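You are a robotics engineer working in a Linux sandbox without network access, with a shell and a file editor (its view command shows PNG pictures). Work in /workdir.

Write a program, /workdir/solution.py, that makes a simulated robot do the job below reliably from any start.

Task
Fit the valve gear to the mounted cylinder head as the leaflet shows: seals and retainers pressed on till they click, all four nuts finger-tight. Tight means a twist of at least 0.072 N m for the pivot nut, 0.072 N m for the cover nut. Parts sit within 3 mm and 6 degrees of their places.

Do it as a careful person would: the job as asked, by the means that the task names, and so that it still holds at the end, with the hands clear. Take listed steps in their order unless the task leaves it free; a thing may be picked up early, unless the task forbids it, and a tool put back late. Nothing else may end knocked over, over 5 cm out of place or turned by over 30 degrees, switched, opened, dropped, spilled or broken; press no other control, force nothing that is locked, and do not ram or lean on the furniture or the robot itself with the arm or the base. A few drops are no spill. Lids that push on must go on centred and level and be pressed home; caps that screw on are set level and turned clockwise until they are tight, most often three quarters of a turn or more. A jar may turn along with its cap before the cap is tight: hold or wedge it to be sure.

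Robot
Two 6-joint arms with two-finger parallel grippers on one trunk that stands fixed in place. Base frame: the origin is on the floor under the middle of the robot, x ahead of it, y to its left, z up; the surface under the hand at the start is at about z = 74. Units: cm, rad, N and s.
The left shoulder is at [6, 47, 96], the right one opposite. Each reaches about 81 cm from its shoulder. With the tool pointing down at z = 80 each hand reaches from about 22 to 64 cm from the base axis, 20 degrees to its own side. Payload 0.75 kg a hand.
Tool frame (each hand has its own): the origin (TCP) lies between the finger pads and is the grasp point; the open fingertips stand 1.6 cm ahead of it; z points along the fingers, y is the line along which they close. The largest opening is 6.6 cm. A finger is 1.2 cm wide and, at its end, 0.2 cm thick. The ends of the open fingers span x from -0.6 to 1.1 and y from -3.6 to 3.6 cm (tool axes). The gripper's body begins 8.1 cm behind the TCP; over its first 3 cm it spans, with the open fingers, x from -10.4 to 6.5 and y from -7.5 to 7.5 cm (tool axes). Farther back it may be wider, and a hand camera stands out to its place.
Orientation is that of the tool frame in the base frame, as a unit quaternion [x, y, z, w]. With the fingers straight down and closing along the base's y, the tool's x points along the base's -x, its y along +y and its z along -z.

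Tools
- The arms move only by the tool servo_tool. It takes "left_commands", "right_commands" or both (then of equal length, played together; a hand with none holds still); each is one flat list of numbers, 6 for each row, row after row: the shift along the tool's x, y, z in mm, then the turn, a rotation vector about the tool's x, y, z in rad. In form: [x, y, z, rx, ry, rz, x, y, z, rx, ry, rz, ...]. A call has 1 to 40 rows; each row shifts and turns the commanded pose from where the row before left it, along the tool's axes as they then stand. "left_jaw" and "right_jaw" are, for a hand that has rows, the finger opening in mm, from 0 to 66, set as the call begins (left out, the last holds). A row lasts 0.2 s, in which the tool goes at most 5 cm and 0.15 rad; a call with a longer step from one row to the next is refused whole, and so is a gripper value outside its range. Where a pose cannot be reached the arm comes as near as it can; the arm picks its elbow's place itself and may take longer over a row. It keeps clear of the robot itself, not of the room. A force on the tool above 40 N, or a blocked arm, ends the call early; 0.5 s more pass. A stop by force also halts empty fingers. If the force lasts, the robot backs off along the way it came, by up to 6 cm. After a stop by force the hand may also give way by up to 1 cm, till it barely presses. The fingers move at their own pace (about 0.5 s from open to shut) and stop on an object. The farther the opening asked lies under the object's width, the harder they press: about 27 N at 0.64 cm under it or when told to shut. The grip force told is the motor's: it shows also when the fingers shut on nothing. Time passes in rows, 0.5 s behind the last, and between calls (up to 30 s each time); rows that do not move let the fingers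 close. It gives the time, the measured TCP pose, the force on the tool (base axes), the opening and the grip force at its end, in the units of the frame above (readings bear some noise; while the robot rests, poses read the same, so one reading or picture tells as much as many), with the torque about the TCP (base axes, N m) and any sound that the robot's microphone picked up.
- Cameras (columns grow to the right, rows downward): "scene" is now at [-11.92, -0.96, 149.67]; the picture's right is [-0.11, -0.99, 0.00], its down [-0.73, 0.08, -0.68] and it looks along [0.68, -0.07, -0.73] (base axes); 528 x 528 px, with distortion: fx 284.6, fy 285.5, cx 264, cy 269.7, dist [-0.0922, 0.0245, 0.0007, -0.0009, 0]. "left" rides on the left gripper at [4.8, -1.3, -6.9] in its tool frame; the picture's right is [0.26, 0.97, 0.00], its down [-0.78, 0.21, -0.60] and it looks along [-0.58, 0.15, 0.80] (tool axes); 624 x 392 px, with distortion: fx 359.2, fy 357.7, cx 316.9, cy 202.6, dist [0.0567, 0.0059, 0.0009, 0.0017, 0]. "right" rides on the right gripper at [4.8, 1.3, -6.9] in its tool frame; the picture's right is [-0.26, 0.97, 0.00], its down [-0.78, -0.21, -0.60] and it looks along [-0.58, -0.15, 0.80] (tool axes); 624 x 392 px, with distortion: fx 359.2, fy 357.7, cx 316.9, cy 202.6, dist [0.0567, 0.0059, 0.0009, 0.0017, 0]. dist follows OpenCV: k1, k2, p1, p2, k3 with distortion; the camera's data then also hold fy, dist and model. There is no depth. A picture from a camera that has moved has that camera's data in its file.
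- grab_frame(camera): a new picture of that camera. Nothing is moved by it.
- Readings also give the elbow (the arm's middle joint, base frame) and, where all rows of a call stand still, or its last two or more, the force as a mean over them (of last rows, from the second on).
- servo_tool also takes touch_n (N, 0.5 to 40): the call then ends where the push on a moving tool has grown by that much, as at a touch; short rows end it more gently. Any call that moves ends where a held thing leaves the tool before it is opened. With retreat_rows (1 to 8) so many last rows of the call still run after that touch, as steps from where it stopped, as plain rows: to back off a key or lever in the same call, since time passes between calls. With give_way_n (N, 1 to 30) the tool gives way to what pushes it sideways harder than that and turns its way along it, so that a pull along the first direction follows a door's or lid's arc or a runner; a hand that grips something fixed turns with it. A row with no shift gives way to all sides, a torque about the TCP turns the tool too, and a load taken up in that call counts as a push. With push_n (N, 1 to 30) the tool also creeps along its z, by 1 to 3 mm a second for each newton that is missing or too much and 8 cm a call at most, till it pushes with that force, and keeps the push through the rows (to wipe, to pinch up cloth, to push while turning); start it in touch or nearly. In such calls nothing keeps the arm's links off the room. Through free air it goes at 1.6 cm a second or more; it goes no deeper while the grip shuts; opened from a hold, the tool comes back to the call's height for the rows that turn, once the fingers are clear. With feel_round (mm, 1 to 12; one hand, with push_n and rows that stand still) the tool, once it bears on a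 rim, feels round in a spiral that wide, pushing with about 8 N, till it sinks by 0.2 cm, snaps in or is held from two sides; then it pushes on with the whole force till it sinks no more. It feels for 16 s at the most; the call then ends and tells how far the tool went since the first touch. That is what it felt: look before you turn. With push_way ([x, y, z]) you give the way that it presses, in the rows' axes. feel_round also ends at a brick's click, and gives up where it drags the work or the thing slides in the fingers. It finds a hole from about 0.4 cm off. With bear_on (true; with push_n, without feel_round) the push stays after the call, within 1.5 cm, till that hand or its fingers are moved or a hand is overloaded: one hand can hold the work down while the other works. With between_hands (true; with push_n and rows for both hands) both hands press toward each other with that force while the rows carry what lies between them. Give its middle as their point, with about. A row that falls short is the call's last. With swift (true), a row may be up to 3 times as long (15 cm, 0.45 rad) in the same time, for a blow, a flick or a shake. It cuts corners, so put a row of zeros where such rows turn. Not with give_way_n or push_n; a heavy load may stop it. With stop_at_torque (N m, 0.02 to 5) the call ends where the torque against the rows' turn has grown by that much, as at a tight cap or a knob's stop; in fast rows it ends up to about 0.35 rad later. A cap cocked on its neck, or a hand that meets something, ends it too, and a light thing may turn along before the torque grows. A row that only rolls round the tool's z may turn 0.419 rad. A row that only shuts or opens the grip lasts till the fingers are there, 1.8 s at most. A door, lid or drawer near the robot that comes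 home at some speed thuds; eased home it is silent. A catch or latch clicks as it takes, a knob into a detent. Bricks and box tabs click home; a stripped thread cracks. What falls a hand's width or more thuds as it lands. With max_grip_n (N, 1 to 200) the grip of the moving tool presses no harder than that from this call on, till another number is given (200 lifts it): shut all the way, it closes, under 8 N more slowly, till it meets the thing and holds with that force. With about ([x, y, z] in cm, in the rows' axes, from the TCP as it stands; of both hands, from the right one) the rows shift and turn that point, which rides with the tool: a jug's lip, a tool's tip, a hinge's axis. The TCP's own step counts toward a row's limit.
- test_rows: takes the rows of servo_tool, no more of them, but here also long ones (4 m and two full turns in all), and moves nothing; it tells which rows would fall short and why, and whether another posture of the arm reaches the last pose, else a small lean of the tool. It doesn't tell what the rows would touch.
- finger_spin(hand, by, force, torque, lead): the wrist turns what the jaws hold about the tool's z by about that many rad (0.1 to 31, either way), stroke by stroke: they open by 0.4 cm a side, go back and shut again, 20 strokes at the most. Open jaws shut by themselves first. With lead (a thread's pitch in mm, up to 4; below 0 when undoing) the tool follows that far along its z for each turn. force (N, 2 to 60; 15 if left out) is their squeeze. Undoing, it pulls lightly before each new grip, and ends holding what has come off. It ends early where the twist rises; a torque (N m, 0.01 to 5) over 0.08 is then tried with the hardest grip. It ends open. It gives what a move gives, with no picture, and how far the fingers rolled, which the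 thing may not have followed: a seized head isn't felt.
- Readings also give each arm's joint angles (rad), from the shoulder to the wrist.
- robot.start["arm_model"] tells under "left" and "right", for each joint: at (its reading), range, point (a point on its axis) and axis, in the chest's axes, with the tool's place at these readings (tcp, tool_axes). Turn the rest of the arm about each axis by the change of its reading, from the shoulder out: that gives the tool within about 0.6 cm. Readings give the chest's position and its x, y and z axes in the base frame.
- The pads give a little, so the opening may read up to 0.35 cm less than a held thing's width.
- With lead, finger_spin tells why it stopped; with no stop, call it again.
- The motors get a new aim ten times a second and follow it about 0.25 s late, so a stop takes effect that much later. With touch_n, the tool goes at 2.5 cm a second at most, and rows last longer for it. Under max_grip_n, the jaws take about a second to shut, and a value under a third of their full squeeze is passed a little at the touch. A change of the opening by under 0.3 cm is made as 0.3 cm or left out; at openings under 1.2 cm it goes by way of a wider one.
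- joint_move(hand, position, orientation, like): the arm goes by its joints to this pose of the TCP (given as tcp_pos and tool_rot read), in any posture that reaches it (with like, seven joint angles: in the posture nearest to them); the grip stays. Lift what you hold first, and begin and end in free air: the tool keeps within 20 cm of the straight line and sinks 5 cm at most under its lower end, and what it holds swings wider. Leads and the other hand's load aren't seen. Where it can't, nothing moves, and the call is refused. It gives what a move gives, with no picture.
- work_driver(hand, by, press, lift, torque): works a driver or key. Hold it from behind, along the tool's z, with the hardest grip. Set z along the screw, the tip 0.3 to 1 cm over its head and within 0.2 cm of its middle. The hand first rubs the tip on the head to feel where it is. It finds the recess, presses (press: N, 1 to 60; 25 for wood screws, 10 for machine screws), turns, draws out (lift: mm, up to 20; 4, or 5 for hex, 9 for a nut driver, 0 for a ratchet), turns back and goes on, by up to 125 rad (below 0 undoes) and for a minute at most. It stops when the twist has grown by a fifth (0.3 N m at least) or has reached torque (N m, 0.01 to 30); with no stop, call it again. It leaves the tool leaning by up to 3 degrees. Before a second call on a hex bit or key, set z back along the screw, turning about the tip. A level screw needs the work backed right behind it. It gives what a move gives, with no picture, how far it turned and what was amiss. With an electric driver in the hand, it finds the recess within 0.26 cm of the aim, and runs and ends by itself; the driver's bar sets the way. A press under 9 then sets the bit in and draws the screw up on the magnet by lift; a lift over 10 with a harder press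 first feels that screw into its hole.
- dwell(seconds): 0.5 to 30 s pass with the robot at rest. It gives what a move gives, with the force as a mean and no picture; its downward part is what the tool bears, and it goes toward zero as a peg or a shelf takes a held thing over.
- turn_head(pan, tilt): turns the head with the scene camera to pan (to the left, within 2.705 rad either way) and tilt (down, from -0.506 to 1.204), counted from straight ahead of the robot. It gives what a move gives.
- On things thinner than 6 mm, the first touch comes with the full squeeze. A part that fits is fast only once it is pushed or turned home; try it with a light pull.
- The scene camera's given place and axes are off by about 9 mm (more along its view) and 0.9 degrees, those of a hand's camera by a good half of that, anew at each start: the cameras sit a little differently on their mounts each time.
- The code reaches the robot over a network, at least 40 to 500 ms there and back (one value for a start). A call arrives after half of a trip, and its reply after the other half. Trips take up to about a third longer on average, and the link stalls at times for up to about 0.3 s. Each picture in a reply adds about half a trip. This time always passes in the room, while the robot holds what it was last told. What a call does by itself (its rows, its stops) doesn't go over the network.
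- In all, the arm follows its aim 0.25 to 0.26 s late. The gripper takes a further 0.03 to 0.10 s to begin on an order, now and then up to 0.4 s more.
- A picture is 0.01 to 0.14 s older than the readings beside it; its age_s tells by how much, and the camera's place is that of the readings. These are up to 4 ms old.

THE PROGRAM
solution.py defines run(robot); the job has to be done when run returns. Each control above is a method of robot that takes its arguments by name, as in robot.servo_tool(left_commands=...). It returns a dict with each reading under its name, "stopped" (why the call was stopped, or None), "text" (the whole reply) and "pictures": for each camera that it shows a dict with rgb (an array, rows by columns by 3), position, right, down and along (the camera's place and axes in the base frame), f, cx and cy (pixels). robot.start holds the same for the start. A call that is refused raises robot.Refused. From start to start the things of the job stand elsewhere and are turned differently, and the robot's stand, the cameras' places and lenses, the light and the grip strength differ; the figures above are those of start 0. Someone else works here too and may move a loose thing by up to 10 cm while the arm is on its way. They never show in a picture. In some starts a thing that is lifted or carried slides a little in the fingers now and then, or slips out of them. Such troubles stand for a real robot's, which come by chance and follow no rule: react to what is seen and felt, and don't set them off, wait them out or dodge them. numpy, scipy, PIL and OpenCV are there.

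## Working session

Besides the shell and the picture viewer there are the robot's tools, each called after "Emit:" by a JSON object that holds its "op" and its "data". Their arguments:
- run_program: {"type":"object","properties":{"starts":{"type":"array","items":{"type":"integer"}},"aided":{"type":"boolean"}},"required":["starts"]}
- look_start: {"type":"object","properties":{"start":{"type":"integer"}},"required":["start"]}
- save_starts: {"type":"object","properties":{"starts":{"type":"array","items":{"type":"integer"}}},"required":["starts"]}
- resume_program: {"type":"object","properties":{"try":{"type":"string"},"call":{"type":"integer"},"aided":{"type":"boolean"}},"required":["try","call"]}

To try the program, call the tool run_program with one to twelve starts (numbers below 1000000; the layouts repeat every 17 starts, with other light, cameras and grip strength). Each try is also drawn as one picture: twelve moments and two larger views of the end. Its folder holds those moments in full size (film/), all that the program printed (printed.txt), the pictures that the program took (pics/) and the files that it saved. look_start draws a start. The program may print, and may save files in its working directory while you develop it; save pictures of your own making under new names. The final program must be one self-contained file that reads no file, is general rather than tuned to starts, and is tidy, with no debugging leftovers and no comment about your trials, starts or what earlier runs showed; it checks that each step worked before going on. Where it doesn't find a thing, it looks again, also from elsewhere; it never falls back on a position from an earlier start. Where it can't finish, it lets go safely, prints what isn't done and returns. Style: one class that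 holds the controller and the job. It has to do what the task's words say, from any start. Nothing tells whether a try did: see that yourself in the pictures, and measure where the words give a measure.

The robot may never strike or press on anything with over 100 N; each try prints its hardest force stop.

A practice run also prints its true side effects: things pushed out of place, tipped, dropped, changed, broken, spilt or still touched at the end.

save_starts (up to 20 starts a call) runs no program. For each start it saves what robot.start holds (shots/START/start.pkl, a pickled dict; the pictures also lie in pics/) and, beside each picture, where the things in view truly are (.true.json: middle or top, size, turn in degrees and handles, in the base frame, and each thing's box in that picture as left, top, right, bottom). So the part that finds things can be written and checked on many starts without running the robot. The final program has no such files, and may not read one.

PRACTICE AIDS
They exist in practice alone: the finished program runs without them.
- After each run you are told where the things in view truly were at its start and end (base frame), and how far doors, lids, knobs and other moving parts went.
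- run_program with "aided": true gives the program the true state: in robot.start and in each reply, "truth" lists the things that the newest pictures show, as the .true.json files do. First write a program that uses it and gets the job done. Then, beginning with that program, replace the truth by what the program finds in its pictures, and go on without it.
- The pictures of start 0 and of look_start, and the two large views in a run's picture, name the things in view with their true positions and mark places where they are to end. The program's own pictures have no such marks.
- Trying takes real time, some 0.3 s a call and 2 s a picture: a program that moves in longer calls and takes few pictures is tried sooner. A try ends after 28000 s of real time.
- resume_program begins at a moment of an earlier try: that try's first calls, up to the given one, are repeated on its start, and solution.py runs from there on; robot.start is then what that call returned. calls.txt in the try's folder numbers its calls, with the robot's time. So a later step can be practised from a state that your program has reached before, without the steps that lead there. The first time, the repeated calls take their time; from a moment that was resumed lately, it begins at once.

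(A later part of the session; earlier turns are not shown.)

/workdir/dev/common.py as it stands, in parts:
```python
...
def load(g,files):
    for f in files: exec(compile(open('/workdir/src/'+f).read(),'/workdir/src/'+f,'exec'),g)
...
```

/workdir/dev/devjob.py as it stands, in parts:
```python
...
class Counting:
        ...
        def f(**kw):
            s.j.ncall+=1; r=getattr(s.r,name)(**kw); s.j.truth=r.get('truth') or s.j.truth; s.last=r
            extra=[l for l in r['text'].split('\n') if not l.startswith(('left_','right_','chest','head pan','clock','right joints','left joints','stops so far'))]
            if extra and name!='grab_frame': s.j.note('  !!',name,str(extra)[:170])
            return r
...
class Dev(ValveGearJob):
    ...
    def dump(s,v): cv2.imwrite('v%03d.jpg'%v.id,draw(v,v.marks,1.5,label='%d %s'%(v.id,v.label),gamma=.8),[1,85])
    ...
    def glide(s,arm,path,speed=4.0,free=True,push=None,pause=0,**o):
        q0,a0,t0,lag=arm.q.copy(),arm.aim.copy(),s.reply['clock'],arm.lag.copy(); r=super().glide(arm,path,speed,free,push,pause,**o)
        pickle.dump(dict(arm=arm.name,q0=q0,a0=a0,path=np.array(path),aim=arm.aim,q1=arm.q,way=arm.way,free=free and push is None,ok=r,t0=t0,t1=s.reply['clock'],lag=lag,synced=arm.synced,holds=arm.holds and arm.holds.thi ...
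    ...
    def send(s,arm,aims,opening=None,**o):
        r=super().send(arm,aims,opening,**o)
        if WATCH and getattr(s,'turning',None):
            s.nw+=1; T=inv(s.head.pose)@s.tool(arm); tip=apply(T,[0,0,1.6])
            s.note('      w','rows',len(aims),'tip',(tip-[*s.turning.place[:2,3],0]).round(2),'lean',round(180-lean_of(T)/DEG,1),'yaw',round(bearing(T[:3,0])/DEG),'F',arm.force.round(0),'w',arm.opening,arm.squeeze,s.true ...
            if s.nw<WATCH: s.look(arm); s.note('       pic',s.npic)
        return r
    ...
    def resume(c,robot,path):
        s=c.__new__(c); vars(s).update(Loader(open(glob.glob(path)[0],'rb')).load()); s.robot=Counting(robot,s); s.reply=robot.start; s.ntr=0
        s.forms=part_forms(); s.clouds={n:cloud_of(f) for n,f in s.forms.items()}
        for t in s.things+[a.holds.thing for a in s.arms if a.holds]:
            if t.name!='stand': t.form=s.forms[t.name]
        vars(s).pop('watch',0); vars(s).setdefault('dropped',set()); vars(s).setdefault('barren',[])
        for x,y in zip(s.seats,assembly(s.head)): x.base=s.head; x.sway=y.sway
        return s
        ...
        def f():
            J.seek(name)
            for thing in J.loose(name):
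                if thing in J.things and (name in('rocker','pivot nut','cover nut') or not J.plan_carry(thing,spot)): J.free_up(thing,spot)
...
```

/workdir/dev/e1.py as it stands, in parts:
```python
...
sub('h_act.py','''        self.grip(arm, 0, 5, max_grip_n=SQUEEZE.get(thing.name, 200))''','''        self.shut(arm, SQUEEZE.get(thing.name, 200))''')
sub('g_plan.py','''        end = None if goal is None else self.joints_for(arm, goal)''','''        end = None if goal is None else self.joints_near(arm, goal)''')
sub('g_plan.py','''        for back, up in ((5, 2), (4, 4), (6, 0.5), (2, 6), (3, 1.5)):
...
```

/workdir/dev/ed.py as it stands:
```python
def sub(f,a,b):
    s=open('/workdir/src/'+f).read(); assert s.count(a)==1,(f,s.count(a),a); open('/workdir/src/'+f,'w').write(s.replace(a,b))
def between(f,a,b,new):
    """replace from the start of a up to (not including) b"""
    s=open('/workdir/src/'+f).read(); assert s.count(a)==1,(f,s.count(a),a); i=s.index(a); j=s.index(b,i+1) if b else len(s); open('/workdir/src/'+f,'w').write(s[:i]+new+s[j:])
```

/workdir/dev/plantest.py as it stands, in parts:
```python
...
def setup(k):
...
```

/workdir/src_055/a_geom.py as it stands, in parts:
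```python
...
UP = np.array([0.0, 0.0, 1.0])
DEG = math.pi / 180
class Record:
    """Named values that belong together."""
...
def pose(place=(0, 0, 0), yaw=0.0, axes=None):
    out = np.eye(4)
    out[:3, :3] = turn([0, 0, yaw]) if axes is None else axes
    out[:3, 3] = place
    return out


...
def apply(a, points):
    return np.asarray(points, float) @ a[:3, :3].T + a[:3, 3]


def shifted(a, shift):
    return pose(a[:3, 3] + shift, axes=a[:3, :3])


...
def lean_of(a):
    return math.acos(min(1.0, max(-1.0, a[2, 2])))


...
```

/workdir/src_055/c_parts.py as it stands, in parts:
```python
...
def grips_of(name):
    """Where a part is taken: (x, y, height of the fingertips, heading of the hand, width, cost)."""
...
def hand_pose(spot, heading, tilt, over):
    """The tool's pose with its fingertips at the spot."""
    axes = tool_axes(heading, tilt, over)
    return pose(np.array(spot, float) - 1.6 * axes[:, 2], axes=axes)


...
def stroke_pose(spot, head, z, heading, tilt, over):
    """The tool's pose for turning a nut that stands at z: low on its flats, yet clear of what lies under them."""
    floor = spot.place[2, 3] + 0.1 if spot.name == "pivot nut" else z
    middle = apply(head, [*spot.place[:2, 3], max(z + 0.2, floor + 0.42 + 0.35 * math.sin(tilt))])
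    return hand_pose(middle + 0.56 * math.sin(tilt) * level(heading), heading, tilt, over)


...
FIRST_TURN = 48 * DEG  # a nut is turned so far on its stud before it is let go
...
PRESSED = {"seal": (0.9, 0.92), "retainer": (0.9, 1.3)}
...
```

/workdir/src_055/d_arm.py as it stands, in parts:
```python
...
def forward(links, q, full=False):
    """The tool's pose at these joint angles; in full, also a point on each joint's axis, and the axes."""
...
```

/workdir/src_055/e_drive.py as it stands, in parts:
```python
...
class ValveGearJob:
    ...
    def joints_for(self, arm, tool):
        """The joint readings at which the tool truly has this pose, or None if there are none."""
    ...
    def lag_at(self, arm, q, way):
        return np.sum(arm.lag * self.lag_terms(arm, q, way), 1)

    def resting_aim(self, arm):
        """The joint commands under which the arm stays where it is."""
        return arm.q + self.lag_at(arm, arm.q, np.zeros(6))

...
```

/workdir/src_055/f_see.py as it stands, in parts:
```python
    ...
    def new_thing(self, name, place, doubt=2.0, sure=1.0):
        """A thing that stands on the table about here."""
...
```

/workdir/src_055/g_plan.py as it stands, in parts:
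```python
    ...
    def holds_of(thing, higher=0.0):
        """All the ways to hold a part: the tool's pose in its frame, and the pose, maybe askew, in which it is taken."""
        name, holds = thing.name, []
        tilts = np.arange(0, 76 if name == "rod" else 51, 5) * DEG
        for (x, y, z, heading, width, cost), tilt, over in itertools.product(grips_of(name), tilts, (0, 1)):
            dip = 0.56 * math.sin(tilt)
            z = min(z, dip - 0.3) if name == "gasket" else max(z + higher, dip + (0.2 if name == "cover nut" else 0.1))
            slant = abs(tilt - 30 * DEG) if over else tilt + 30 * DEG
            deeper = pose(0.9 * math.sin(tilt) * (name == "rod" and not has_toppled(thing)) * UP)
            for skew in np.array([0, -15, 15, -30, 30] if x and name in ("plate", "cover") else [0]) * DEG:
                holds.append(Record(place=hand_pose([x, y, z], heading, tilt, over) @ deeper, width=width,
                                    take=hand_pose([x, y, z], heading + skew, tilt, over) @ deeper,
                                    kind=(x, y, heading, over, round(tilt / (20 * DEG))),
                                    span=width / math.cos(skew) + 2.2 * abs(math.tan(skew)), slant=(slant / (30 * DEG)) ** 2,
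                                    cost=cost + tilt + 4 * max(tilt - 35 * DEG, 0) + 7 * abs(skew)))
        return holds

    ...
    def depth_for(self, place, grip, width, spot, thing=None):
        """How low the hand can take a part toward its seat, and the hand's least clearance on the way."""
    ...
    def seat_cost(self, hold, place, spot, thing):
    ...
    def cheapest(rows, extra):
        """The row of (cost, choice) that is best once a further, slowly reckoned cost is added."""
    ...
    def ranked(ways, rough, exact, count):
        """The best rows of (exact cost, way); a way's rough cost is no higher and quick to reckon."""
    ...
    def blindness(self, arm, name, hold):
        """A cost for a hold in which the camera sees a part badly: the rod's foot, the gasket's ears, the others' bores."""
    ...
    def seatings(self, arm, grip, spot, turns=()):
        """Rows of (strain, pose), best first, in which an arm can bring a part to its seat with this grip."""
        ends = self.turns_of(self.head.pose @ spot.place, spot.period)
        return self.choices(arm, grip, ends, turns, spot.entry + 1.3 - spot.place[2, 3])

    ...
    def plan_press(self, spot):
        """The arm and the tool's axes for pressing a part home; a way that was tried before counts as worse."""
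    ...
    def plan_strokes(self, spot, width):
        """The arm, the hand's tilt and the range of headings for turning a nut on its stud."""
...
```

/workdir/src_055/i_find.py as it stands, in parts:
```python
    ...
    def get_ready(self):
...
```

```bash
cd /workdir && head -26 runs/056_start146/printed.txt
```

```text
start q [-0.03 -0.89  1.76  0.08 -1.03  0.13] aim [-0.55 -0.66] mm [-0.8 -0.2 -0. ]
back q [ 0.03 -0.23  0.52  0.04 -0.23  0.04] aim [-0.41 -0.77] mm [-0.5  0.3 -0.4]
  zero q [-0.15  0.47 -0.13  0.06  0.15 -0.09] aim [-0.41 -0.77] mm [-0.  -1.4 -4.4]
  zero q [-0.12  0.53  1.04  0.07 -0.55 -0.07] aim [-0.41 -0.77] mm [ -0.8  -1.2 -11.4]
  centre q [-0.14  0.65  1.99  0.06 -1.06 -0.07] aim [-1.13  0.73] mm [ -1.7  -1.6 -18. ]
  zero q [-0.11  0.59  2.06 -0.16 -1.09 -0.07] aim [-1.13  0.73] mm [ -1.7  -2.  -17.9]
  zero q [-0.1   0.6   2.37 -0.06 -1.34 -0.09] aim [-1.13  0.73] mm [ -1.8  -1.6 -19.5]
back q [ 0.11  0.07 -0.02 -0.19  0.08  0.28] aim [-0.41 -0.77] mm [-0.4  0.5 -0.8]
  zero q [-0.05  0.45 -0.63  0.07  0.47 -0.14] aim [-0.41 -0.77] mm [-0.1 -0.3 -1.4]
  zero q [-0.05  0.42 -0.31  0.13  0.28 -0.12] aim [-0.41 -0.77] mm [-0.3 -0.1 -2.8]
  centre q [-0.04  0.61  0.79  0.07 -0.23 -0.09] aim [-1.23 -0.62] mm [ -1.5  -0.4 -11. ]
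  zero q [-0.05  0.51  0.93  0.23 -0.13 -0.09] aim [-1.23 -0.62] mm [ -2.2  -0.1 -10.8]
  zero q [-0.04  0.43  0.47 -0.03  0.07 -0.06] aim [-1.23 -0.62] mm [-1.5 -0.8 -7.5]
back q [ 0.12 -0.18  0.49 -0.26 -0.15  0.04] aim [-0.41 -0.77] mm [-0.8  0.3 -1. ]
  zero q [ 0.09  0.01  0.06 -0.17  0.06 -0.07] aim [-0.41 -0.77] mm [-0.4  0.3 -0.6]
  zero q [ 0.08  0.25 -0.38 -0.17  0.48 -0.06] aim [-0.41 -0.77] mm [-0.8  0.2 -0.9]
  centre q [ 0.04  0.39 -0.13 -0.18  0.35 -0.06] aim [-1.4  -0.69] mm [-1.  -0.3 -3.9]
  zero q [ 0.06  0.33 -0.01 -0.28  0.28 -0.06] aim [-1.4  -0.69] mm [-1.  -0.5 -3.8]
  zero q [ 0.08  0.27 -0.   -0.34  0.37  0.04] aim [-1.4  -0.69] mm [-1.3 -0.5 -3.4]
back q [ 0.06 -0.14  0.41 -0.17 -0.13  0.27] aim [-0.41 -0.77] mm [-0.6 -0.1 -0.9]
  zero q [-0.04  0.27 -0.36  0.13  0.33 -0.15] aim [-0.41 -0.77] mm [-0.3  0.  -1. ]
  zero q [-0.11  0.44 -0.45  0.25  0.34 -0.23] aim [-0.41 -0.77] mm [-0.  -0.3 -2.2]
  centre q [-0.13  0.43  0.57  0.24 -0.11 -0.13] aim [-1.21 -0.76] mm [-1.1 -0.8 -7.8]
  zero q [-0.13  0.48  0.68  0.07 -0.24 -0.13] aim [-1.21 -0.76] mm [-0.9 -1.3 -9. ]
  zero q [-0.14  0.43  0.77  0.36 -0.31 -0.53] aim [-1.21 -0.76] mm [-1.  -0.4 -8.7]
back q [ 0.06  0.22 -0.31 -0.15  0.38  0.05] aim [-0.41 -0.77] mm [-0.6  0.  -0.9]
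```

```bash
cd /workdir && cat > solution.py <<'EOF'
import os; os.environ['OMP_NUM_THREADS']=os.environ['OPENBLAS_NUM_THREADS']='1'
exec(open('/workdir/dev/devjob.py').read())
cv2.setNumThreads(1)
def run(robot):
    J=Dev(robot); J.get_ready(); arm=J.arms[1]
    P=[p+[-25*DEG,-4*DEG,0,0,0,0] for p in pickle.load(open('/workdir/dev/p146.pkl','rb'))]; q=P[-1][-1]; out=[]
    z=lambda:apply(forward(arm.links,arm.q),[0,0,1.6])[2]*10
    J.glide(arm,[q])
    for k in range(5):
      for came,off in(('rad',[0,-3,6,0,-3,0]),('down',[0,-.4,-.4,0,.8,0])):
        for mode in 'ABCD':
            J.glide(arm,[q+np.array([0,-3,6,0,-3,0])*DEG,q+np.array(off)*DEG,q],2,free=came=='rad'); z0=z()
            base=arm.aim-J.lag_at(arm,arm.q,arm.way)
            aim={'A':J.resting_aim(arm),'B':arm.aim,'C':base+J.lag_at(arm,arm.q,np.zeros(6)),'D':base+J.lag_at(arm,arm.q,np.array([0,.8,-.8,0,0,0]))}[mode]
            J.send(arm,[aim]*2); out.append((came,mode,z()-z0))
    pickle.dump(out,open('out.pkl','wb'))
EOF
```

```text
(no output)
```

Emit:
{"op": "run_program", "data": {"starts": [146,145,135], "aided": true}}

```text
start 146: the program ran to its end; ended at 204 s after 103 calls; force stops 0; side effects: none; picture: runs/057_start146/film.png
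truly, at the start (base frame, cm): valve spring middle [37.7, -5.7, 75.5], turned 37.0 degrees; push rod middle [45.5, 16.0, 79.8], turned -90.0 degrees; rocker arm middle [39.2, 4.8, 74.5], turned 101.0 degrees; valve spring middle [49.0, -17.4, 75.5], turned 57.0 degrees; push rod middle [45.5, 12.0, 79.8], turned -90.0 degrees; rocker arm middle [38.1, -31.8, 74.5], turned 106.0 degrees; guide plate middle [51.2, -42.0, 74.8], turned -106.0 degrees; cork gasket middle [58.3, -27.9, 74.9], turned -91.0 degrees; rocker cover middle [64.4, 15.8, 77.5], turned -7.0 degrees; stem seal middle [41.4, -1.0, 74.4], turned -6.0 degrees; stem seal middle [51.1, 3.8, 74.4], turned -166.0 degrees; spring retainer middle [41.7, -21.1, 74.4], turned -85.0 degrees; spring retainer middle [49.9, -24.2, 74.4], turned -87.0 degrees; pivot nut middle [54.1, 13.7, 74.6], turned 7.0 degrees; pivot nut middle [50.5, -30.9, 74.6], turned -28.0 degrees; cover nut middle [41.1, 22.2, 74.5], turned -3.0 degrees
truly, at the end (base frame, cm): valve spring middle [37.7, -5.7, 75.5], turned 37.0 degrees; push rod middle [45.5, 16.0, 79.8], turned -90.0 degrees; rocker arm middle [39.2, 4.8, 74.5], turned 101.0 degrees; valve spring middle [49.0, -17.4, 75.5], turned 57.0 degrees; push rod middle [45.5, 12.0, 79.8], turned -90.0 degrees; rocker arm middle [38.1, -31.8, 74.5], turned 106.0 degrees; guide plate middle [51.2, -42.0, 74.8], turned -106.0 degrees; cork gasket middle [58.3, -27.9, 74.9], turned -91.0 degrees; rocker cover middle [64.4, 15.8, 77.5], turned -7.0 degrees; stem seal middle [51.1, 3.8, 74.4], turned -166.0 degrees; spring retainer middle [41.7, -21.1, 74.4], turned -85.0 degrees; spring retainer middle [49.9, -24.2, 74.4], turned -87.0 degrees; pivot nut middle [54.1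, 13.7, 74.6], turned 7.0 degrees; pivot nut middle [50.5, -30.9, 74.6], turned -28.0 degrees; cover nut middle [57.1, -17.3, 74.5], turned 16.0 degrees; valve gear leaflet middle [79.6, -19.8, 87.3], turned -84.0 degrees

start 145: the program ran to its end; ended at 184 s after 103 calls; force stops 0; side effects: none; picture: runs/057_start145/film.png
truly, at the start (base frame, cm): valve spring middle [58.4, 25.1, 75.5], turned -152.0 degrees; push rod middle [45.5, 21.0, 79.8], turned -90.0 degrees; rocker arm middle [47.4, -18.1, 74.5], turned -61.0 degrees; valve spring middle [46.5, -6.0, 75.5], turned 61.0 degrees; push rod middle [45.5, 17.0, 79.8], turned -90.0 degrees; rocker arm middle [35.4, -18.6, 74.5], turned -147.0 degrees; guide plate middle [47.1, -37.1, 74.8], turned 7.0 degrees; cork gasket middle [58.6, -20.7, 74.6], turned -95.0 degrees; rocker cover middle [62.2, 10.9, 77.5], turned 21.0 degrees; stem seal middle [62.2, 20.9, 74.4], turned 103.0 degrees; stem seal middle [42.0, 4.2, 74.4], turned -93.0 degrees; spring retainer middle [57.5, 31.7, 74.4], turned -67.0 degrees; spring retainer middle [49.8, -26.1, 74.4], turned 98.0 degrees; pivot nut middle [67.6, -17.2, 74.6], turned -28.0 degrees; pivot nut middle [46.4, -13.1, 74.6], turned -161.0 degrees; cover nut middle [39.0, 13.5, 74.5], turned 66.0 degrees
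truly, at the end (base frame, cm): valve spring middle [58.4, 25.1, 75.5], turned -152.0 degrees; push rod middle [45.5, 21.0, 79.8], turned -90.0 degrees; rocker arm middle [47.4, -18.1, 74.5], turned -61.0 degrees; valve spring middle [46.5, -6.0, 75.5], turned 61.0 degrees; push rod middle [45.5, 17.0, 79.8], turned -90.0 degrees; rocker arm middle [35.4, -18.6, 74.5], turned -147.0 degrees; guide plate middle [47.1, -37.1, 74.8], turned 7.0 degrees; cork gasket middle [58.6, -20.7, 74.6], turned -95.0 degrees; rocker cover middle [62.2, 10.9, 77.5], turned 21.0 degrees; stem seal middle [62.2, 20.9, 74.4], turned 103.0 degrees; spring retainer middle [57.5, 31.7, 74.4], turned -67.0 degrees; spring retainer middle [49.8, -26.1, 74.4], turned 98.0 degrees; pivot nut middle [67.6, -17.2, 74.6], turned -28.0 degrees; pivot nut middle [46.4, -13.1, 74.6], turned -161.0 degrees; cover nut middle [39.0, 13.5, 74.5], turned 66.0 degrees; cover nut middle [49.7, 11.0, 74.5], turned 45.0 degrees

start 135: the program ran to its end; ended at 197 s after 103 calls; force stops 0; side effects: none; picture: runs/057_start135/film.png
truly, at the start (base frame, cm): valve spring middle [41.9, 0.5, 75.5], turned -28.0 degrees; push rod middle [45.5, 21.0, 79.8], turned -90.0 degrees; rocker arm middle [38.3, 10.9, 74.5], turned 111.0 degrees; valve spring middle [42.9, -7.1, 75.5], turned -98.0 degrees; push rod middle [45.5, 17.0, 79.8], turned -90.0 degrees; rocker arm middle [51.6, 8.1, 74.5], turned 87.0 degrees; guide plate middle [37.5, -18.2, 74.8], turned -120.0 degrees; cork gasket middle [58.1, -25.2, 74.6], turned -92.0 degrees; rocker cover middle [59.3, 17.0, 77.5], turned 13.0 degrees; stem seal middle [40.7, 28.5, 74.4], turned -76.0 degrees; stem seal middle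 [48.3, -7.8, 74.4], turned -90.0 degrees; spring retainer middle [40.8, -38.7, 74.4], turned 116.0 degrees; spring retainer middle [31.6, -8.6, 74.4], turned 114.0 degrees; pivot nut middle [35.2, 2.1, 74.6], turned 70.0 degrees; pivot nut middle [49.8, 28.9, 74.6], turned -113.0 degrees; cover nut middle [44.0, -20.8, 74.5], turned -101.0 degrees
truly, at the end (base frame, cm): valve spring middle [41.9, 0.5, 75.5], turned -28.0 degrees; push rod middle [45.5, 21.0, 79.8], turned -90.0 degrees; rocker arm middle [38.3, 10.9, 74.5], turned 111.0 degrees; valve spring middle [42.9, -7.1, 75.5], turned -98.0 degrees; push rod middle [45.5, 17.0, 79.8], turned -90.0 degrees; rocker arm middle [51.6, 8.1, 74.5], turned 87.0 degrees; guide plate middle [37.5, -18.2, 74.8], turned -120.0 degrees; cork gasket middle [58.1, -25.2, 74.6], turned -92.0 degrees; rocker cover middle [59.3, 17.0, 77.5], turned 13.0 degrees; spring retainer middle [40.8, -38.7, 74.4], turned 116.0 degrees; spring retainer middle [31.6, -8.6, 74.4], turned 114.0 degrees; valve gear leaflet middle [76.0, -13.5, 87.3], turned -89.0 degrees; steel plate middle [42.5, 50.0, 74.9], turned -90.0 degrees; bronze bush middle [43.5, 40.0, 74.6], turned -90.0 degrees; pink banded socket middle [41.7, -58.3, 75.5], turned -90.0 degrees; call-out tray middle [59.5, -67.0, 75.4], turned -90.0 degrees
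```

```bash
cd /workdir; python3 - <<'EOF'
import pickle,glob,numpy as np
R=[r for f in glob.glob('/workdir/runs/057_*/out.pkl') for r in pickle.load(open(f,'rb'))]
for c in('rad','down'):
  for m in 'ABCD':
    v=np.array([r[2] for r in R if r[:2]==(c,m)]); print(c,m,'mean %.1f rms %.1f'%(v.mean(),np.sqrt((v**2).mean())),np.sort(v).round(0).astype(int).tolist())
EOF
awk '$1>=614 && $1<=1105' runs/055_start135/log.txt | grep -E "PLAN|TROUBLE|SHOVE|shove|CHECKP|INSPECT" | cut -c1-170
```

```text
rad A mean 1.2 rms 2.3 [-2, -2, -1, 0, 0, 0, 0, 1, 2, 2, 3, 3, 3, 4, 5]
rad B mean 0.0 rms 0.2 [-1, 0, 0, 0, 0, 0, 0, 0, 0, 0, 0, 0, 0, 0, 0]
rad C mean 1.5 rms 3.8 [-5, -3, -3, -1, 0, 1, 1, 2, 3, 3, 3, 3, 3, 5, 10]
rad D mean 1.0 rms 1.9 [-2, -2, -2, 0, 0, 1, 1, 1, 2, 2, 2, 2, 2, 3, 3]
down A mean 2.2 rms 4.3 [-6, -1, 0, 0, 1, 1, 1, 1, 2, 2, 2, 2, 7, 9, 10]
down B mean -1.0 rms 1.7 [-4, -3, -3, -2, -1, -1, 0, 0, 0, 0, 0, 0, 0, 0, 0]
down C mean 0.5 rms 4.1 [-6, -4, -3, -3, -2, -2, -1, 0, 0, 1, 4, 4, 6, 6, 8]
down D mean 3.5 rms 4.4 [0, 0, 1, 1, 1, 2, 2, 4, 4, 4, 4, 5, 6, 9, 9]
614 #256 CHECKPOINT 06 call 256
614 #256 TROUBLE no hand can take the plate
614 #256 CHECKPOINT t01 call 256
654 #259 TROUBLE no hand can take the plate
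654 #259 CHECKPOINT t02 call 259
688 #262 PLAN plate [ 37.01 -17.13] right t40 A c9.5 at[2.8 0. ] h-30>1 
698 #266 TROUBLE the plate is no longer where it was
698 #266 CHECKPOINT t03 call 266
708 #270 TROUBLE no hand can take the plate
708 #270 CHECKPOINT t04 call 270
748 #273 TROUBLE no hand can take the plate
748 #273 CHECKPOINT t05 call 273
788 #276 TROUBLE no hand can take the plate
788 #276 CHECKPOINT t06 call 276
822 #279 TROUBLE no hand can take the plate
822 #279 CHECKPOINT t07 call 279
855 #282 TROUBLE no hand can take the plate
855 #282 CHECKPOINT t08 call 282
895 #285 TROUBLE no hand can take the plate
895 #285 CHECKPOINT t09 call 285
935 #288 TROUBLE no hand can take the plate
935 #288 CHECKPOINT t10 call 288
975 #291 TROUBLE no hand can take the plate
975 #291 CHECKPOINT t11 call 291
1009 #294 TROUBLE no hand can take the plate
1009 #294 CHECKPOINT t12 call 294
1047 #297 PLAN plate [43.03 -9.73] right t40 A c9.5 at[2.8 0. ] h-32>1 
1102 #325 INSPECT v89 plate score 0.86 sure 0.91 len 93 seat 0.91 other 0.45 [0.42 0.05 9.28] yaw -0 tilt 1 True TRUE [0.49 0.   9.4 ] yaw 0 tilt 0
1102 #325 CHECKPOINT 07 call 325
1102 #325 PLAN rod [45.98 21.69] left t40 A c3.9 at[0.3 0.2] h-160>-39 
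```

```bash
cd /workdir && sed -n 150,174p src/c_parts.py; sed -n 80,83p src/c_parts.py; cat > /tmp/w17.py <<'EOF'
import os; os.environ['OMP_NUM_THREADS']='1'
exec(open('/workdir/dev/devjob.py').read())
start=pickle.load(open('/workdir/shots/16/start.pkl','rb'))
J=Dev.resume(Record(start=start),'/workdir/runs/055_start135/ck_t06.pkl'); J.note=lambda *a:None
spot=J.seats[6]; thing=J.new_thing('plate',pose([43,-9.7,74],-30*DEG)); print(J.head.pose[:3,3],[np.degrees(a.error[:6]).round(1) for a in J.arms])
rows=[]
for arm in J.arms:
  for (x,y,z,heading,width,cost),tilt,over in itertools.product(grips_of('plate'),np.arange(0,71,5)*DEG,(0,1)):
    place=hand_pose([x,y,max(z,.56*math.sin(tilt)+.1)],heading,tilt,over); at=J.head.pose@spot.place
    qs=[J.joints_for(arm,shifted(at@place,h*UP)) for h in (0,spot.entry+1.3-spot.place[2,3])]
    if any(q is not None for q in qs):
        low,least=J.depth_for(at,place,width,spot,thing)
        if low<14: print(arm.name[0],(x,y),round(heading/DEG),round(tilt/DEG),'AB'[over],[None if q is None else q[[2,4]].round(2) for q in qs],'low %.2f least %.2f'%(low,least),'need',max(min(spot.entry - 1.2, spot.gates[-1] - 0.4), spot.leave + 0.01))
EOF
python3 /tmp/w17.py | head -60
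```

```text
    return not thing.seat and lean_of(thing.pose) > 1


def grips_of(name):
    """Where a part is taken: (x, y, height of the fingertips, heading of the hand, width, cost)."""
    both = (0, math.pi)
    if name == "plate":
        along = [(1.6, 0.7, 0, 0.0), (1.6, 0.7, math.pi, 0.0), (2.55, 0.9, 0, 0.3), (2.85, 1.2, 0, 1.0)]
        across = [(0.0, 0.7, 0.0), (0.55, 1.15, 1.0)]
        return ([(x, 0, z, way, 1.34, cost) for x, z, way, cost in along]
                + [(1.6, y * side, z, side * math.pi / 2, 2.33, cost) for y, z, cost in across for side in (1, -1)])
    if name == "rocker":
        return [(0, 0, 0.22, way + swerve, 1.7, 3 * abs(swerve)) for way in both for swerve in (0, -15 * DEG, 15 * DEG)]
    if name == "gasket":
        corners = [(side * 3.0 + 1.6 * math.cos(a), -3.1 + 1.6 * math.sin(a), a + math.pi / 2)
                   for side, angles in ((1, (-15, -45, -75)), (-1, (-105, -135, -165))) for a in np.array(angles) * DEG]
        sides = [(x, -4.76, 0.0) for x in (-2.3, 2.3)] + [(-4.66, y, math.pi / 2) for y in (-2.3, 0, 2.3)]
        return [(x, y, -0.1, heading + way, 0.67, cost) for spots, cost in ((sides, 0.0), (corners, 0.4))
                for x, y, heading in spots for way in both]
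    if name == "cover":
        return [(x, 0, 6.1, way, 2.2, 0.3 * abs(x)) for x in (-1.8, 0, 1.8) for way in both]
    height, width = {"seal": (0.25, 1.3), "spring": (1.9, 2.3), "retainer": (0.28, 2.4), "rod": (9.0, 0.6),
                     "pivot nut": (0.35, 1.4), "cover nut": (0.42, 1.3)}[name]
    return [(0, 0, height, 30 * DEG, width, 0.0)]

        "spring": shape([post(1.125, 0, 3.0, bore=0.85)]),
        "retainer": shape([post(1.18, 0.45, 0.9, bore=0.3), post(0.8, 0, 0.45, bore=0.3)]),
        "plate": shape([prism(rounded(-1.05, 3.27, 3.3, 0.8), 0, 0.2, holes, "hs"), box(0.44, 2.77, 0.67, 0.2, 1.55)], 0.12),
        "rod": shape([post(0.3, 0.15, 10.75)], 0.2),
[55.43 -2.27 74.  ] [array([-0.1,  0.1,  0.2,  2.3,  0.5, -3.3]), array([-0.7, -0.4, -0.3,  4.3, -2. , -3.3])]
l (1.6, 0) 0 55 A [array([0.52, 0.98]), array([0.44, 1.07])] low 12.60 least 0.15 need 11.74
l (1.6, 0) 0 55 B [None, array([0.4, 1.1])] low 12.60 least 0.15 need 11.74
l (1.6, 0) 0 60 A [array([0.62, 0.94]), array([0.59, 1.  ])] low 12.75 least 0.16 need 11.74
l (1.6, 0) 0 60 B [array([0.6 , 0.96]), array([0.56, 1.02])] low 12.75 least 0.16 need 11.74
l (1.6, 0) 0 65 A [array([0.68, 0.93]), array([0.68, 0.97])] low 12.75 least 0.15 need 11.74
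l (1.6, 0) 0 65 B [array([0.66, 0.95]), array([0.66, 0.99])] low 12.75 least 0.15 need 11.74
l (1.6, 0) 0 70 A [array([0.72, 0.94]), array([0.74, 0.96])] low 12.90 least 0.16 need 11.74
l (1.6, 0) 0 70 B [None, array([0.72, 0.98])] low 12.90 least 0.16 need 11.74
l (2.55, 0) 0 60 A [None, array([0.48, 1.02])] low 13.05 least 0.16 need 11.74
l (2.55, 0) 0 60 B [None, array([0.45, 1.05])] low 13.20 least 0.22 need 11.74
l (2.55, 0) 0 65 A [None, array([0.6 , 0.97])] low 13.35 least 0.23 need 11.74
l (2.55, 0) 0 65 B [None, array([0.57, 0.99])] low 13.35 least 0.18 need 11.74
l (2.55, 0) 0 70 A [None, array([0.67, 0.95])] low 13.50 least 0.18 need 11.74
l (2.55, 0) 0 70 B [None, array([0.65, 0.97])] low 13.65 least 0.27 need 11.74
l (2.85, 0) 0 60 A [None, array([0.43, 1.03])] low 12.75 least 0.21 need 11.74
l (2.85, 0) 0 60 B [None, array([0.39, 1.06])] low 12.90 least 0.27 need 11.74
l (2.85, 0) 0 65 A [None, array([0.57, 0.98])] low 12.90 least 0.14 need 11.74
l (2.85, 0) 0 65 B [None, array([0.54, 1.  ])] low 13.05 least 0.20 need 11.74
l (2.85, 0) 0 70 A [None, array([0.65, 0.96])] low 13.20 least 0.21 need 11.74
l (2.85, 0) 0 70 B [None, array([0.62, 0.97])] low 13.35 least 0.28 need 11.74
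r (1.6, 0) 0 35 A [array([0.55, 1.13]), None] low 12.30 least 0.15 need 11.74
r (1.6, 0) 0 35 B [array([0.54, 1.15]), None] low 12.30 least 0.15 need 11.74
r (1.6, 0) 0 40 A [array([0.72, 1.01]), array([0.61, 1.14])] low 12.45 least 0.17 need 11.74
r (1.6, 0) 0 40 B [array([0.71, 1.03]), array([0.6 , 1.16])] low 12.45 least 0.17 need 11.74
r (1.6, 0) 0 45 A [array([0.83, 0.93]), array([0.76, 1.04])] low 12.45 least 0.15 need 11.74
r (1.6, 0) 0 45 B [array([0.82, 0.95]), array([0.75, 1.05])] low 12.45 least 0.15 need 11.74
r (1.6, 0) 0 50 A [array([0.92, 0.88]), array([0.87, 0.96])] low 12.60 least 0.17 need 11.74
r (1.6, 0) 0 50 B [array([0.91, 0.89]), array([0.86, 0.98])] low 12.60 least 0.17 need 11.74
r (1.6, 0) 0 55 A [array([0.98, 0.85]), array([0.95, 0.91])] low 12.60 least 0.15 need 11.74
r (1.6, 0) 0 55 B [array([0.98, 0.86]), array([0.94, 0.93])] low 12.60 least 0.15 need 11.74
r (1.6, 0) 0 60 A [array([1.03, 0.85]), array([1.02, 0.89])] low 12.75 least 0.16 need 11.74
r (1.6, 0) 0 60 B [array([1.03, 0.86]), array([1.01, 0.9 ])] low 12.75 least 0.16 need 11.74
r (1.6, 0) 0 65 A [array([1.07, 0.87]), array([1.07, 0.89])] low 12.75 least 0.15 need 11.74
r (1.6, 0) 0 65 B [array([1.06, 0.87]), array([1.06, 0.9 ])] low 12.75 least 0.15 need 11.74
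r (1.6, 0) 0 70 A [array([1.1 , 0.91]), array([1.11, 0.91])] low 12.90 least 0.16 need 11.74
r (1.6, 0) 0 70 B [array([1.09, 0.91]), array([1.1 , 0.92])] low 12.90 least 0.16 need 11.74
r (2.55, 0) 0 35 A [array([0.4, 1.2]), None] low 12.00 least 0.21 need 11.74
r (2.55, 0) 0 35 B [array([0.38, 1.22]), None] low 12.00 least 0.17 need 11.74
r (2.55, 0) 0 40 A [array([0.63, 1.05]), array([0.48, 1.19])] low 12.15 least 0.15 need 11.74
r (2.55, 0) 0 40 B [array([0.62, 1.06]), array([0.47, 1.21])] low 12.30 least 0.20 need 11.74
r (2.55, 0) 0 45 A [array([0.76, 0.95]), array([0.68, 1.06])] low 12.45 least 0.19 need 11.74
r (2.55, 0) 0 45 B [array([0.75, 0.97]), array([0.67, 1.08])] low 12.45 least 0.14 need 11.74
r (2.55, 0) 0 50 A [array([0.86, 0.89]), array([0.8 , 0.98])] low 12.60 least 0.14 need 11.74
r (2.55, 0) 0 50 B [array([0.85, 0.9 ]), array([0.79, 0.99])] low 12.75 least 0.19 need 11.74
r (2.55, 0) 0 55 A [array([0.93, 0.86]), array([0.89, 0.92])] low 12.90 least 0.19 need 11.74
r (2.55, 0) 0 55 B [array([0.92, 0.87]), array([0.89, 0.93])] low 12.90 least 0.15 need 11.74
r (2.55, 0) 0 60 A [array([0.99, 0.85]), array([0.97, 0.89])] low 13.05 least 0.16 need 11.74
r (2.55, 0) 0 60 B [array([0.98, 0.86]), array([0.96, 0.9 ])] low 13.20 least 0.22 need 11.74
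r (2.55, 0) 0 65 A [array([1.03, 0.86]), array([1.02, 0.89])] low 13.35 least 0.23 need 11.74
r (2.55, 0) 0 65 B [array([1.02, 0.87]), array([1.01, 0.89])] low 13.35 least 0.18 need 11.74
r (2.55, 0) 0 70 A [array([1.05, 0.89]), array([1.06, 0.9 ])] low 13.50 least 0.18 need 11.74
r (2.55, 0) 0 70 B [array([1.04, 0.9 ]), array([1.06, 0.91])] low 13.65 least 0.27 need 11.74
r (2.85, 0) 0 40 A [array([0.59, 1.06]), array([0.42, 1.22])] low 11.70 least 0.16 need 11.74
r (2.85, 0) 0 40 B [array([0.58, 1.08]), array([0.4 , 1.24])] low 11.85 least 0.20 need 11.74
r (2.85, 0) 0 45 A [array([0.74, 0.96]), array([0.64, 1.08])] low 12.00 least 0.19 need 11.74
r (2.85, 0) 0 45 B [array([0.73, 0.98]), array([0.63, 1.09])] low 12.15 least 0.23 need 11.74
r (2.85, 0) 0 50 A [array([0.84, 0.9 ]), array([0.77, 0.98])] low 12.30 least 0.23 need 11.74
r (2.85, 0) 0 50 B [array([0.83, 0.91]), array([0.77, 1.  ])] low 12.30 least 0.14 need 11.74
r (2.85, 0) 0 55 A [array([0.91, 0.86]), array([0.87, 0.93])] low 12.45 least 0.14 need 11.74
```

```bash
cd /workdir && python3 - <<'EOF'
exec(open('/workdir/dev/ed.py').read())
sub('c_parts.py','(2.55, 0.9, 0, 0.3), (2.85, 1.2, 0, 1.0)]','(2.55, 0.9, 0, 0.3), (2.85, 1.2, 0, 1.0), (3.05, 1.35, 0, 2.5)]')
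sub('g_plan.py','np.arange(0, 76 if name == "rod" else 51, 5) * DEG','np.arange(0, 76 if name == "rod" else 51, 2.5 if name == "plate" else 5) * DEG')
EOF
cat > /tmp/w18.py <<'EOF'
import os; os.environ['OMP_NUM_THREADS']='1'
exec(open('/workdir/dev/plantest.py').read().split("if __name__")[0])
dx,de=float(sys.argv[1]),float(sys.argv[2])
for k in map(int,sys.argv[3:]):
    J=setup(k); J.head.pose=shifted(J.head.pose,[dx,0,0]); print('== layout',k,J.head.pose[:2,3])
    for a in J.arms: a.error[2]=de*DEG
    J.things=[t for t in J.things if t.name in('head','leaflet')]; out=[]
    for i,spot in enumerate(J.seats):
        thing=J.new_thing(spot.name,pose([30,0,74])); turns=[pose(UP,-s*FIRST_TURN) for s in (.5,1) if 'nut' in spot.name]
        ways=[Record(arm=a,hold=h,f=J.seatings(a,h.place,spot,turns),b=J.blindness(a,spot.name,h)) for a in J.arms for h in J.holds_of(thing)]
        R=J.ranked(ways,lambda w:w.f[0][0]+w.b+w.hold.cost if w.f else math.inf,lambda w:J.cheapest(w.f,lambda at:J.seat_cost(w.hold,at,spot,thing))[0]+w.b+w.hold.cost,4)
        s='%s n%d'%(spot.name,len(R))+''.join(' %.1f %s t%.0f'%(c,w.arm.name[0],180-lean_of(w.hold.place)/DEG)+(' x%.2f'%w.hold.kind[0])*(spot.name=='plate') for c,w in R[:1+2*(spot.name=='plate')])
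        t=J.new_thing(spot.name,J.head.pose@spot.place); t.seat=spot; spot.part=t; J.things.append(t); bad=0
        try:
            if spot.name in PRESSED: J.shunned.clear(); J.plan_press(spot)
            if 'nut' in spot.name: p=J.plan_strokes(spot,grips_of(spot.name)[0][4]); s+=' S %s t%d q%.2f'%(p.arm.name[0],round(p.tilt/DEG),min(J.joints_for(p.arm,stroke_pose(spot,J.head.pose,spot.place[2,3],h,p.tilt,p.over))[2] for h in (p.first,p.last))); bad=1
        except Trouble as e: s+=' '+str(e); bad=1
        if len(R)<4 or R[0][0]>5 or bad: out.append(s)
    print('  '+'\n  '.join(out),flush=True)
EOF
(python3 /tmp/w18.py 0.5 2.5 2 3 > /tmp/p1.txt 2>&1 &); python3 /tmp/w18.py 0.5 2.5 9 10 > /tmp/p2.txt 2>&1; sleep 8; cat /tmp/p1.txt /tmp/p2.txt
```

```text
== layout 2 [55.5  2. ]
  plate n4 10.9 l t45 x3.05 12.7 l t45 x3.05 12.7 l t45 x3.05
  pivot nut n4 2.0 l t25 S r t50 q0.67
  pivot nut n4 1.8 l t35 S l t40 q0.72
  cover nut n4 1.3 l t25 S l t25 q0.78
  cover nut n4 1.6 r t30 S r t30 q0.66
== layout 3 [55.5  7. ]
  pivot nut n4 1.1 l t20 S l t15 q0.55
  pivot nut n4 1.4 l t30 S l t30 q0.78
  cover nut n4 1.0 l t15 S l t25 q0.69
  cover nut n4 1.7 l t35 S l t40 q0.74
== layout 9 [55.5 -3. ]
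  plate n4 6.8 r t42 x3.05 7.1 r t40 x3.05 8.6 r t42 x3.05
  pivot nut n4 1.7 r t35 S r t40 q0.79
  pivot nut n4 1.7 r t25 S l t50 q0.57
  cover nut n4 1.7 l t30 S l t40 q0.88
  cover nut n4 1.2 r t20 S r t20 q0.69
== layout 10 [55.5 -8. ]
  pivot nut n4 1.3 r t25 S r t25 q0.69
  pivot nut n4 1.1 r t20 S r t15 q0.55
  cover nut n4 1.7 r t35 S r t35 q0.67
  cover nut n4 1.0 r t25 S r t20 q0.67
```

```bash
cd /workdir && for s in 133 140; do echo == $s; grep -vE "^[0-9]+ #[0-9]+   v[0-9]+ " runs/055_start$s/log.txt | grep -E -B5 "TROUBLE (a pose|the gasket)" | cut -c1-190; done; echo == 134;  awk '$1>=2281 && $1<=2431' runs/055_start134/log.txt | grep -E "PLAN|TROUBLE|gripped|v[0-9]+ gasket" | cut -c1-150 | head -24
```

```text
== 133
865 #353     swung score 0.58 len 43 [18.6  7.5  3.4] [  4.5 -11.    0.2]
865 #353 WATCH 0.29 0.12
870 #356     swung score 0.60 len 44 [-0.6 -0.5 -0.2] [-0.3  0.3 -0. ]
870 #356     swung score 0.51 len 50 [-23.2 -11.7 -26.5] [-1.5  1.1  0. ]
870 #356     crossed 0.34 0.51 50.09 [-23.11 -11.66 -26.59  -1.43   1.02   0.02]
870 #356 TROUBLE a pose is out of reach
--
915 #376     swung score 0.40 len 63 [ 1.6 16.   2.3] [ 7.4 -0.5  0.1]
915 #376     past mm [ -5.1 -16.3] z 2.59 deg [4.3 0.8 2.5] F [ 3.  4. -3.] w 0.49 TRUE [-9.9 18.2  5. ] yaw -139 tilt 20
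918 #379     swung score 0.65 len 68 [ 2.2 13.7 -0.6] [ 8.2 -1.3 -0.3]
918 #379     swung score 0.65 len 71 [-0.   9.7  6.9] [7.2 0.  0. ]
918 #379     crossed 0.76 0.65 71.75 [ 1.57  8.9   6.7   7.4  -1.02 -0.34]
918 #379 TROUBLE a pose is out of reach
== 140
2115 #926     rolled score 0.77 len 301 [-2.1  3.  -0.6] [-0.8  0.8  0.1]
2115 #926     crossed 0.33 0.77 301.44 [-2.15  3.07 -0.56 -0.77  0.8   0.11]
2124 #932     over 16.00 mm [-0.7 -0.3] z 16.83 deg [2.9 0.1 0.2] F [-2. -2.  0.] w 0.61 TRUE [-5.1  0.  17.2] yaw 2 tilt 13
2129 #936     rolled score 0.25 len 59 [1.5 1.1 3.2] [ 3.7 -0.5 -2.6]
2129 #936     rolled score 0.43 len 294 [ -3.4   0.2 -12.4] [-13.6   0.1   1.3]
2129 #936 TROUBLE the gasket does not show between the fingers
--
2139 #940     rolled score 0.45 len 111 [-16.4  -8.2  17.9] [-1.9  9.8  5.2]
2149 #943     rolled score 0.40 len 109 [ 0.1 -0.2  5.2] [-1.6  3.1 -0.1]
2157 #947 PLAN gasket [ 53.72 -14.58] right t40 B c6.7 at[ 3.4 -4.6] h76>16 
2177 #957 gripped gasket 0.65 7.5
2190 #961     rolled score 0.79 len 142 [ -0.3  -1.4 -14.2] [ -0.2 -15.7   2.5]
2190 #961 TROUBLE a pose is out of reach
== 134
2281 #981 PLAN gasket [52.86  1.25] left t10 A c2.8 at[-4.7  2.3] h-90>-90 
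2291 #983   v203 gasket score 0.75 len 414 sur 0.3 mm [0.6 0.6 1.4] deg [ 0.2 -0.4  0.3]
2294 #985   v204 gasket score 0.75 len 313 sur 0.9 mm [ 0.2 -0.2  0.7] deg [ 0.   0.2 -0. ]
2301 #991 gripped gasket 0.0 0.0
2302 #992 TROUBLE the fingers missed the gasket
2311 #996 PLAN gasket [53.09  1.22] left t15 A c3.3 at[-4.7  2.3] h-90>-90 
2321 #998   v206 gasket score 0.78 len 400 sur 0.3 mm [0.4 0.6 1.5] deg [ 0.2 -0.4  0. ]
2325 #1000   v207 gasket score 0.78 len 322 sur 0.5 mm [ 0.3 -0.2  0.2] deg [0.1 0.1 0. ]
2332 #1006 gripped gasket 0.0 0.0
2333 #1007 TROUBLE the fingers missed the gasket
2343 #1011 PLAN gasket [53.25  1.26] left t30 A c4.4 at[-4.7  2.3] h-90>-90 
2359 #1013   v209 gasket score 0.81 len 376 sur 0.3 mm [-0.   0.3  1.8] deg [ 0.2 -0.2  0.2]
2362 #1015   v210 gasket score 0.81 len 278 sur 0.8 mm [-0.1  0.6 -0.1] deg [ 0.2  0.1 -0.2]
2369 #1022 gripped gasket 0.65 7.8
2375 #1025   v211 gasket score 0.82 len 177 sur 2.1 mm [0.8 1.7 1.5] deg [ 0.2 -0.8  1.7]
2381 #1029   v213 gasket score 0.81 len 177 sur 0.1 mm [-0. -0.  0.] deg [ 0. -0. -0.]
2381 #1029   v212 gasket score 0.79 len 205 sur 0.3 mm [ 0.2 -0.3 -0.3] deg [ 0.1 -0.   0.2]
2389 #1036   v215 gasket score 0.84 len 159 sur 0.8 mm [-0.3 -0.1  0.7] deg [-0.5 -0.4 -0.5]
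2389 #1036   v214 gasket score 0.79 len 194 sur 0.4 mm [ 0.4  0.  -0.4] deg [0.  0.1 0.2]
2394 #1039   v217 gasket score 0.85 len 159 sur 0.7 mm [-0.2  0.3  0.2] deg [-0.  -0.1 -0.2]
2394 #1039   v216 gasket score 0.78 len 190 sur 0.5 mm [ 0.6 -0.1 -0.4] deg [0.  0.  0.4]
2399 #1042   v219 gasket score 0.83 len 154 sur 1.0 mm [-0.2  0.5  0.4] deg [-0.1 -0.4 -0. ]
2399 #1042   v218 gasket score 0.80 len 189 sur 0.5 mm [ 0.5 -0.1 -0.4] deg [0.  0.  0.4]
2404 #1045   v221 gasket score 0.83 len 139 sur 2.0 mm [-0.5  0.1  1.2] deg [ 0.2 -1.6 -0.6]
```

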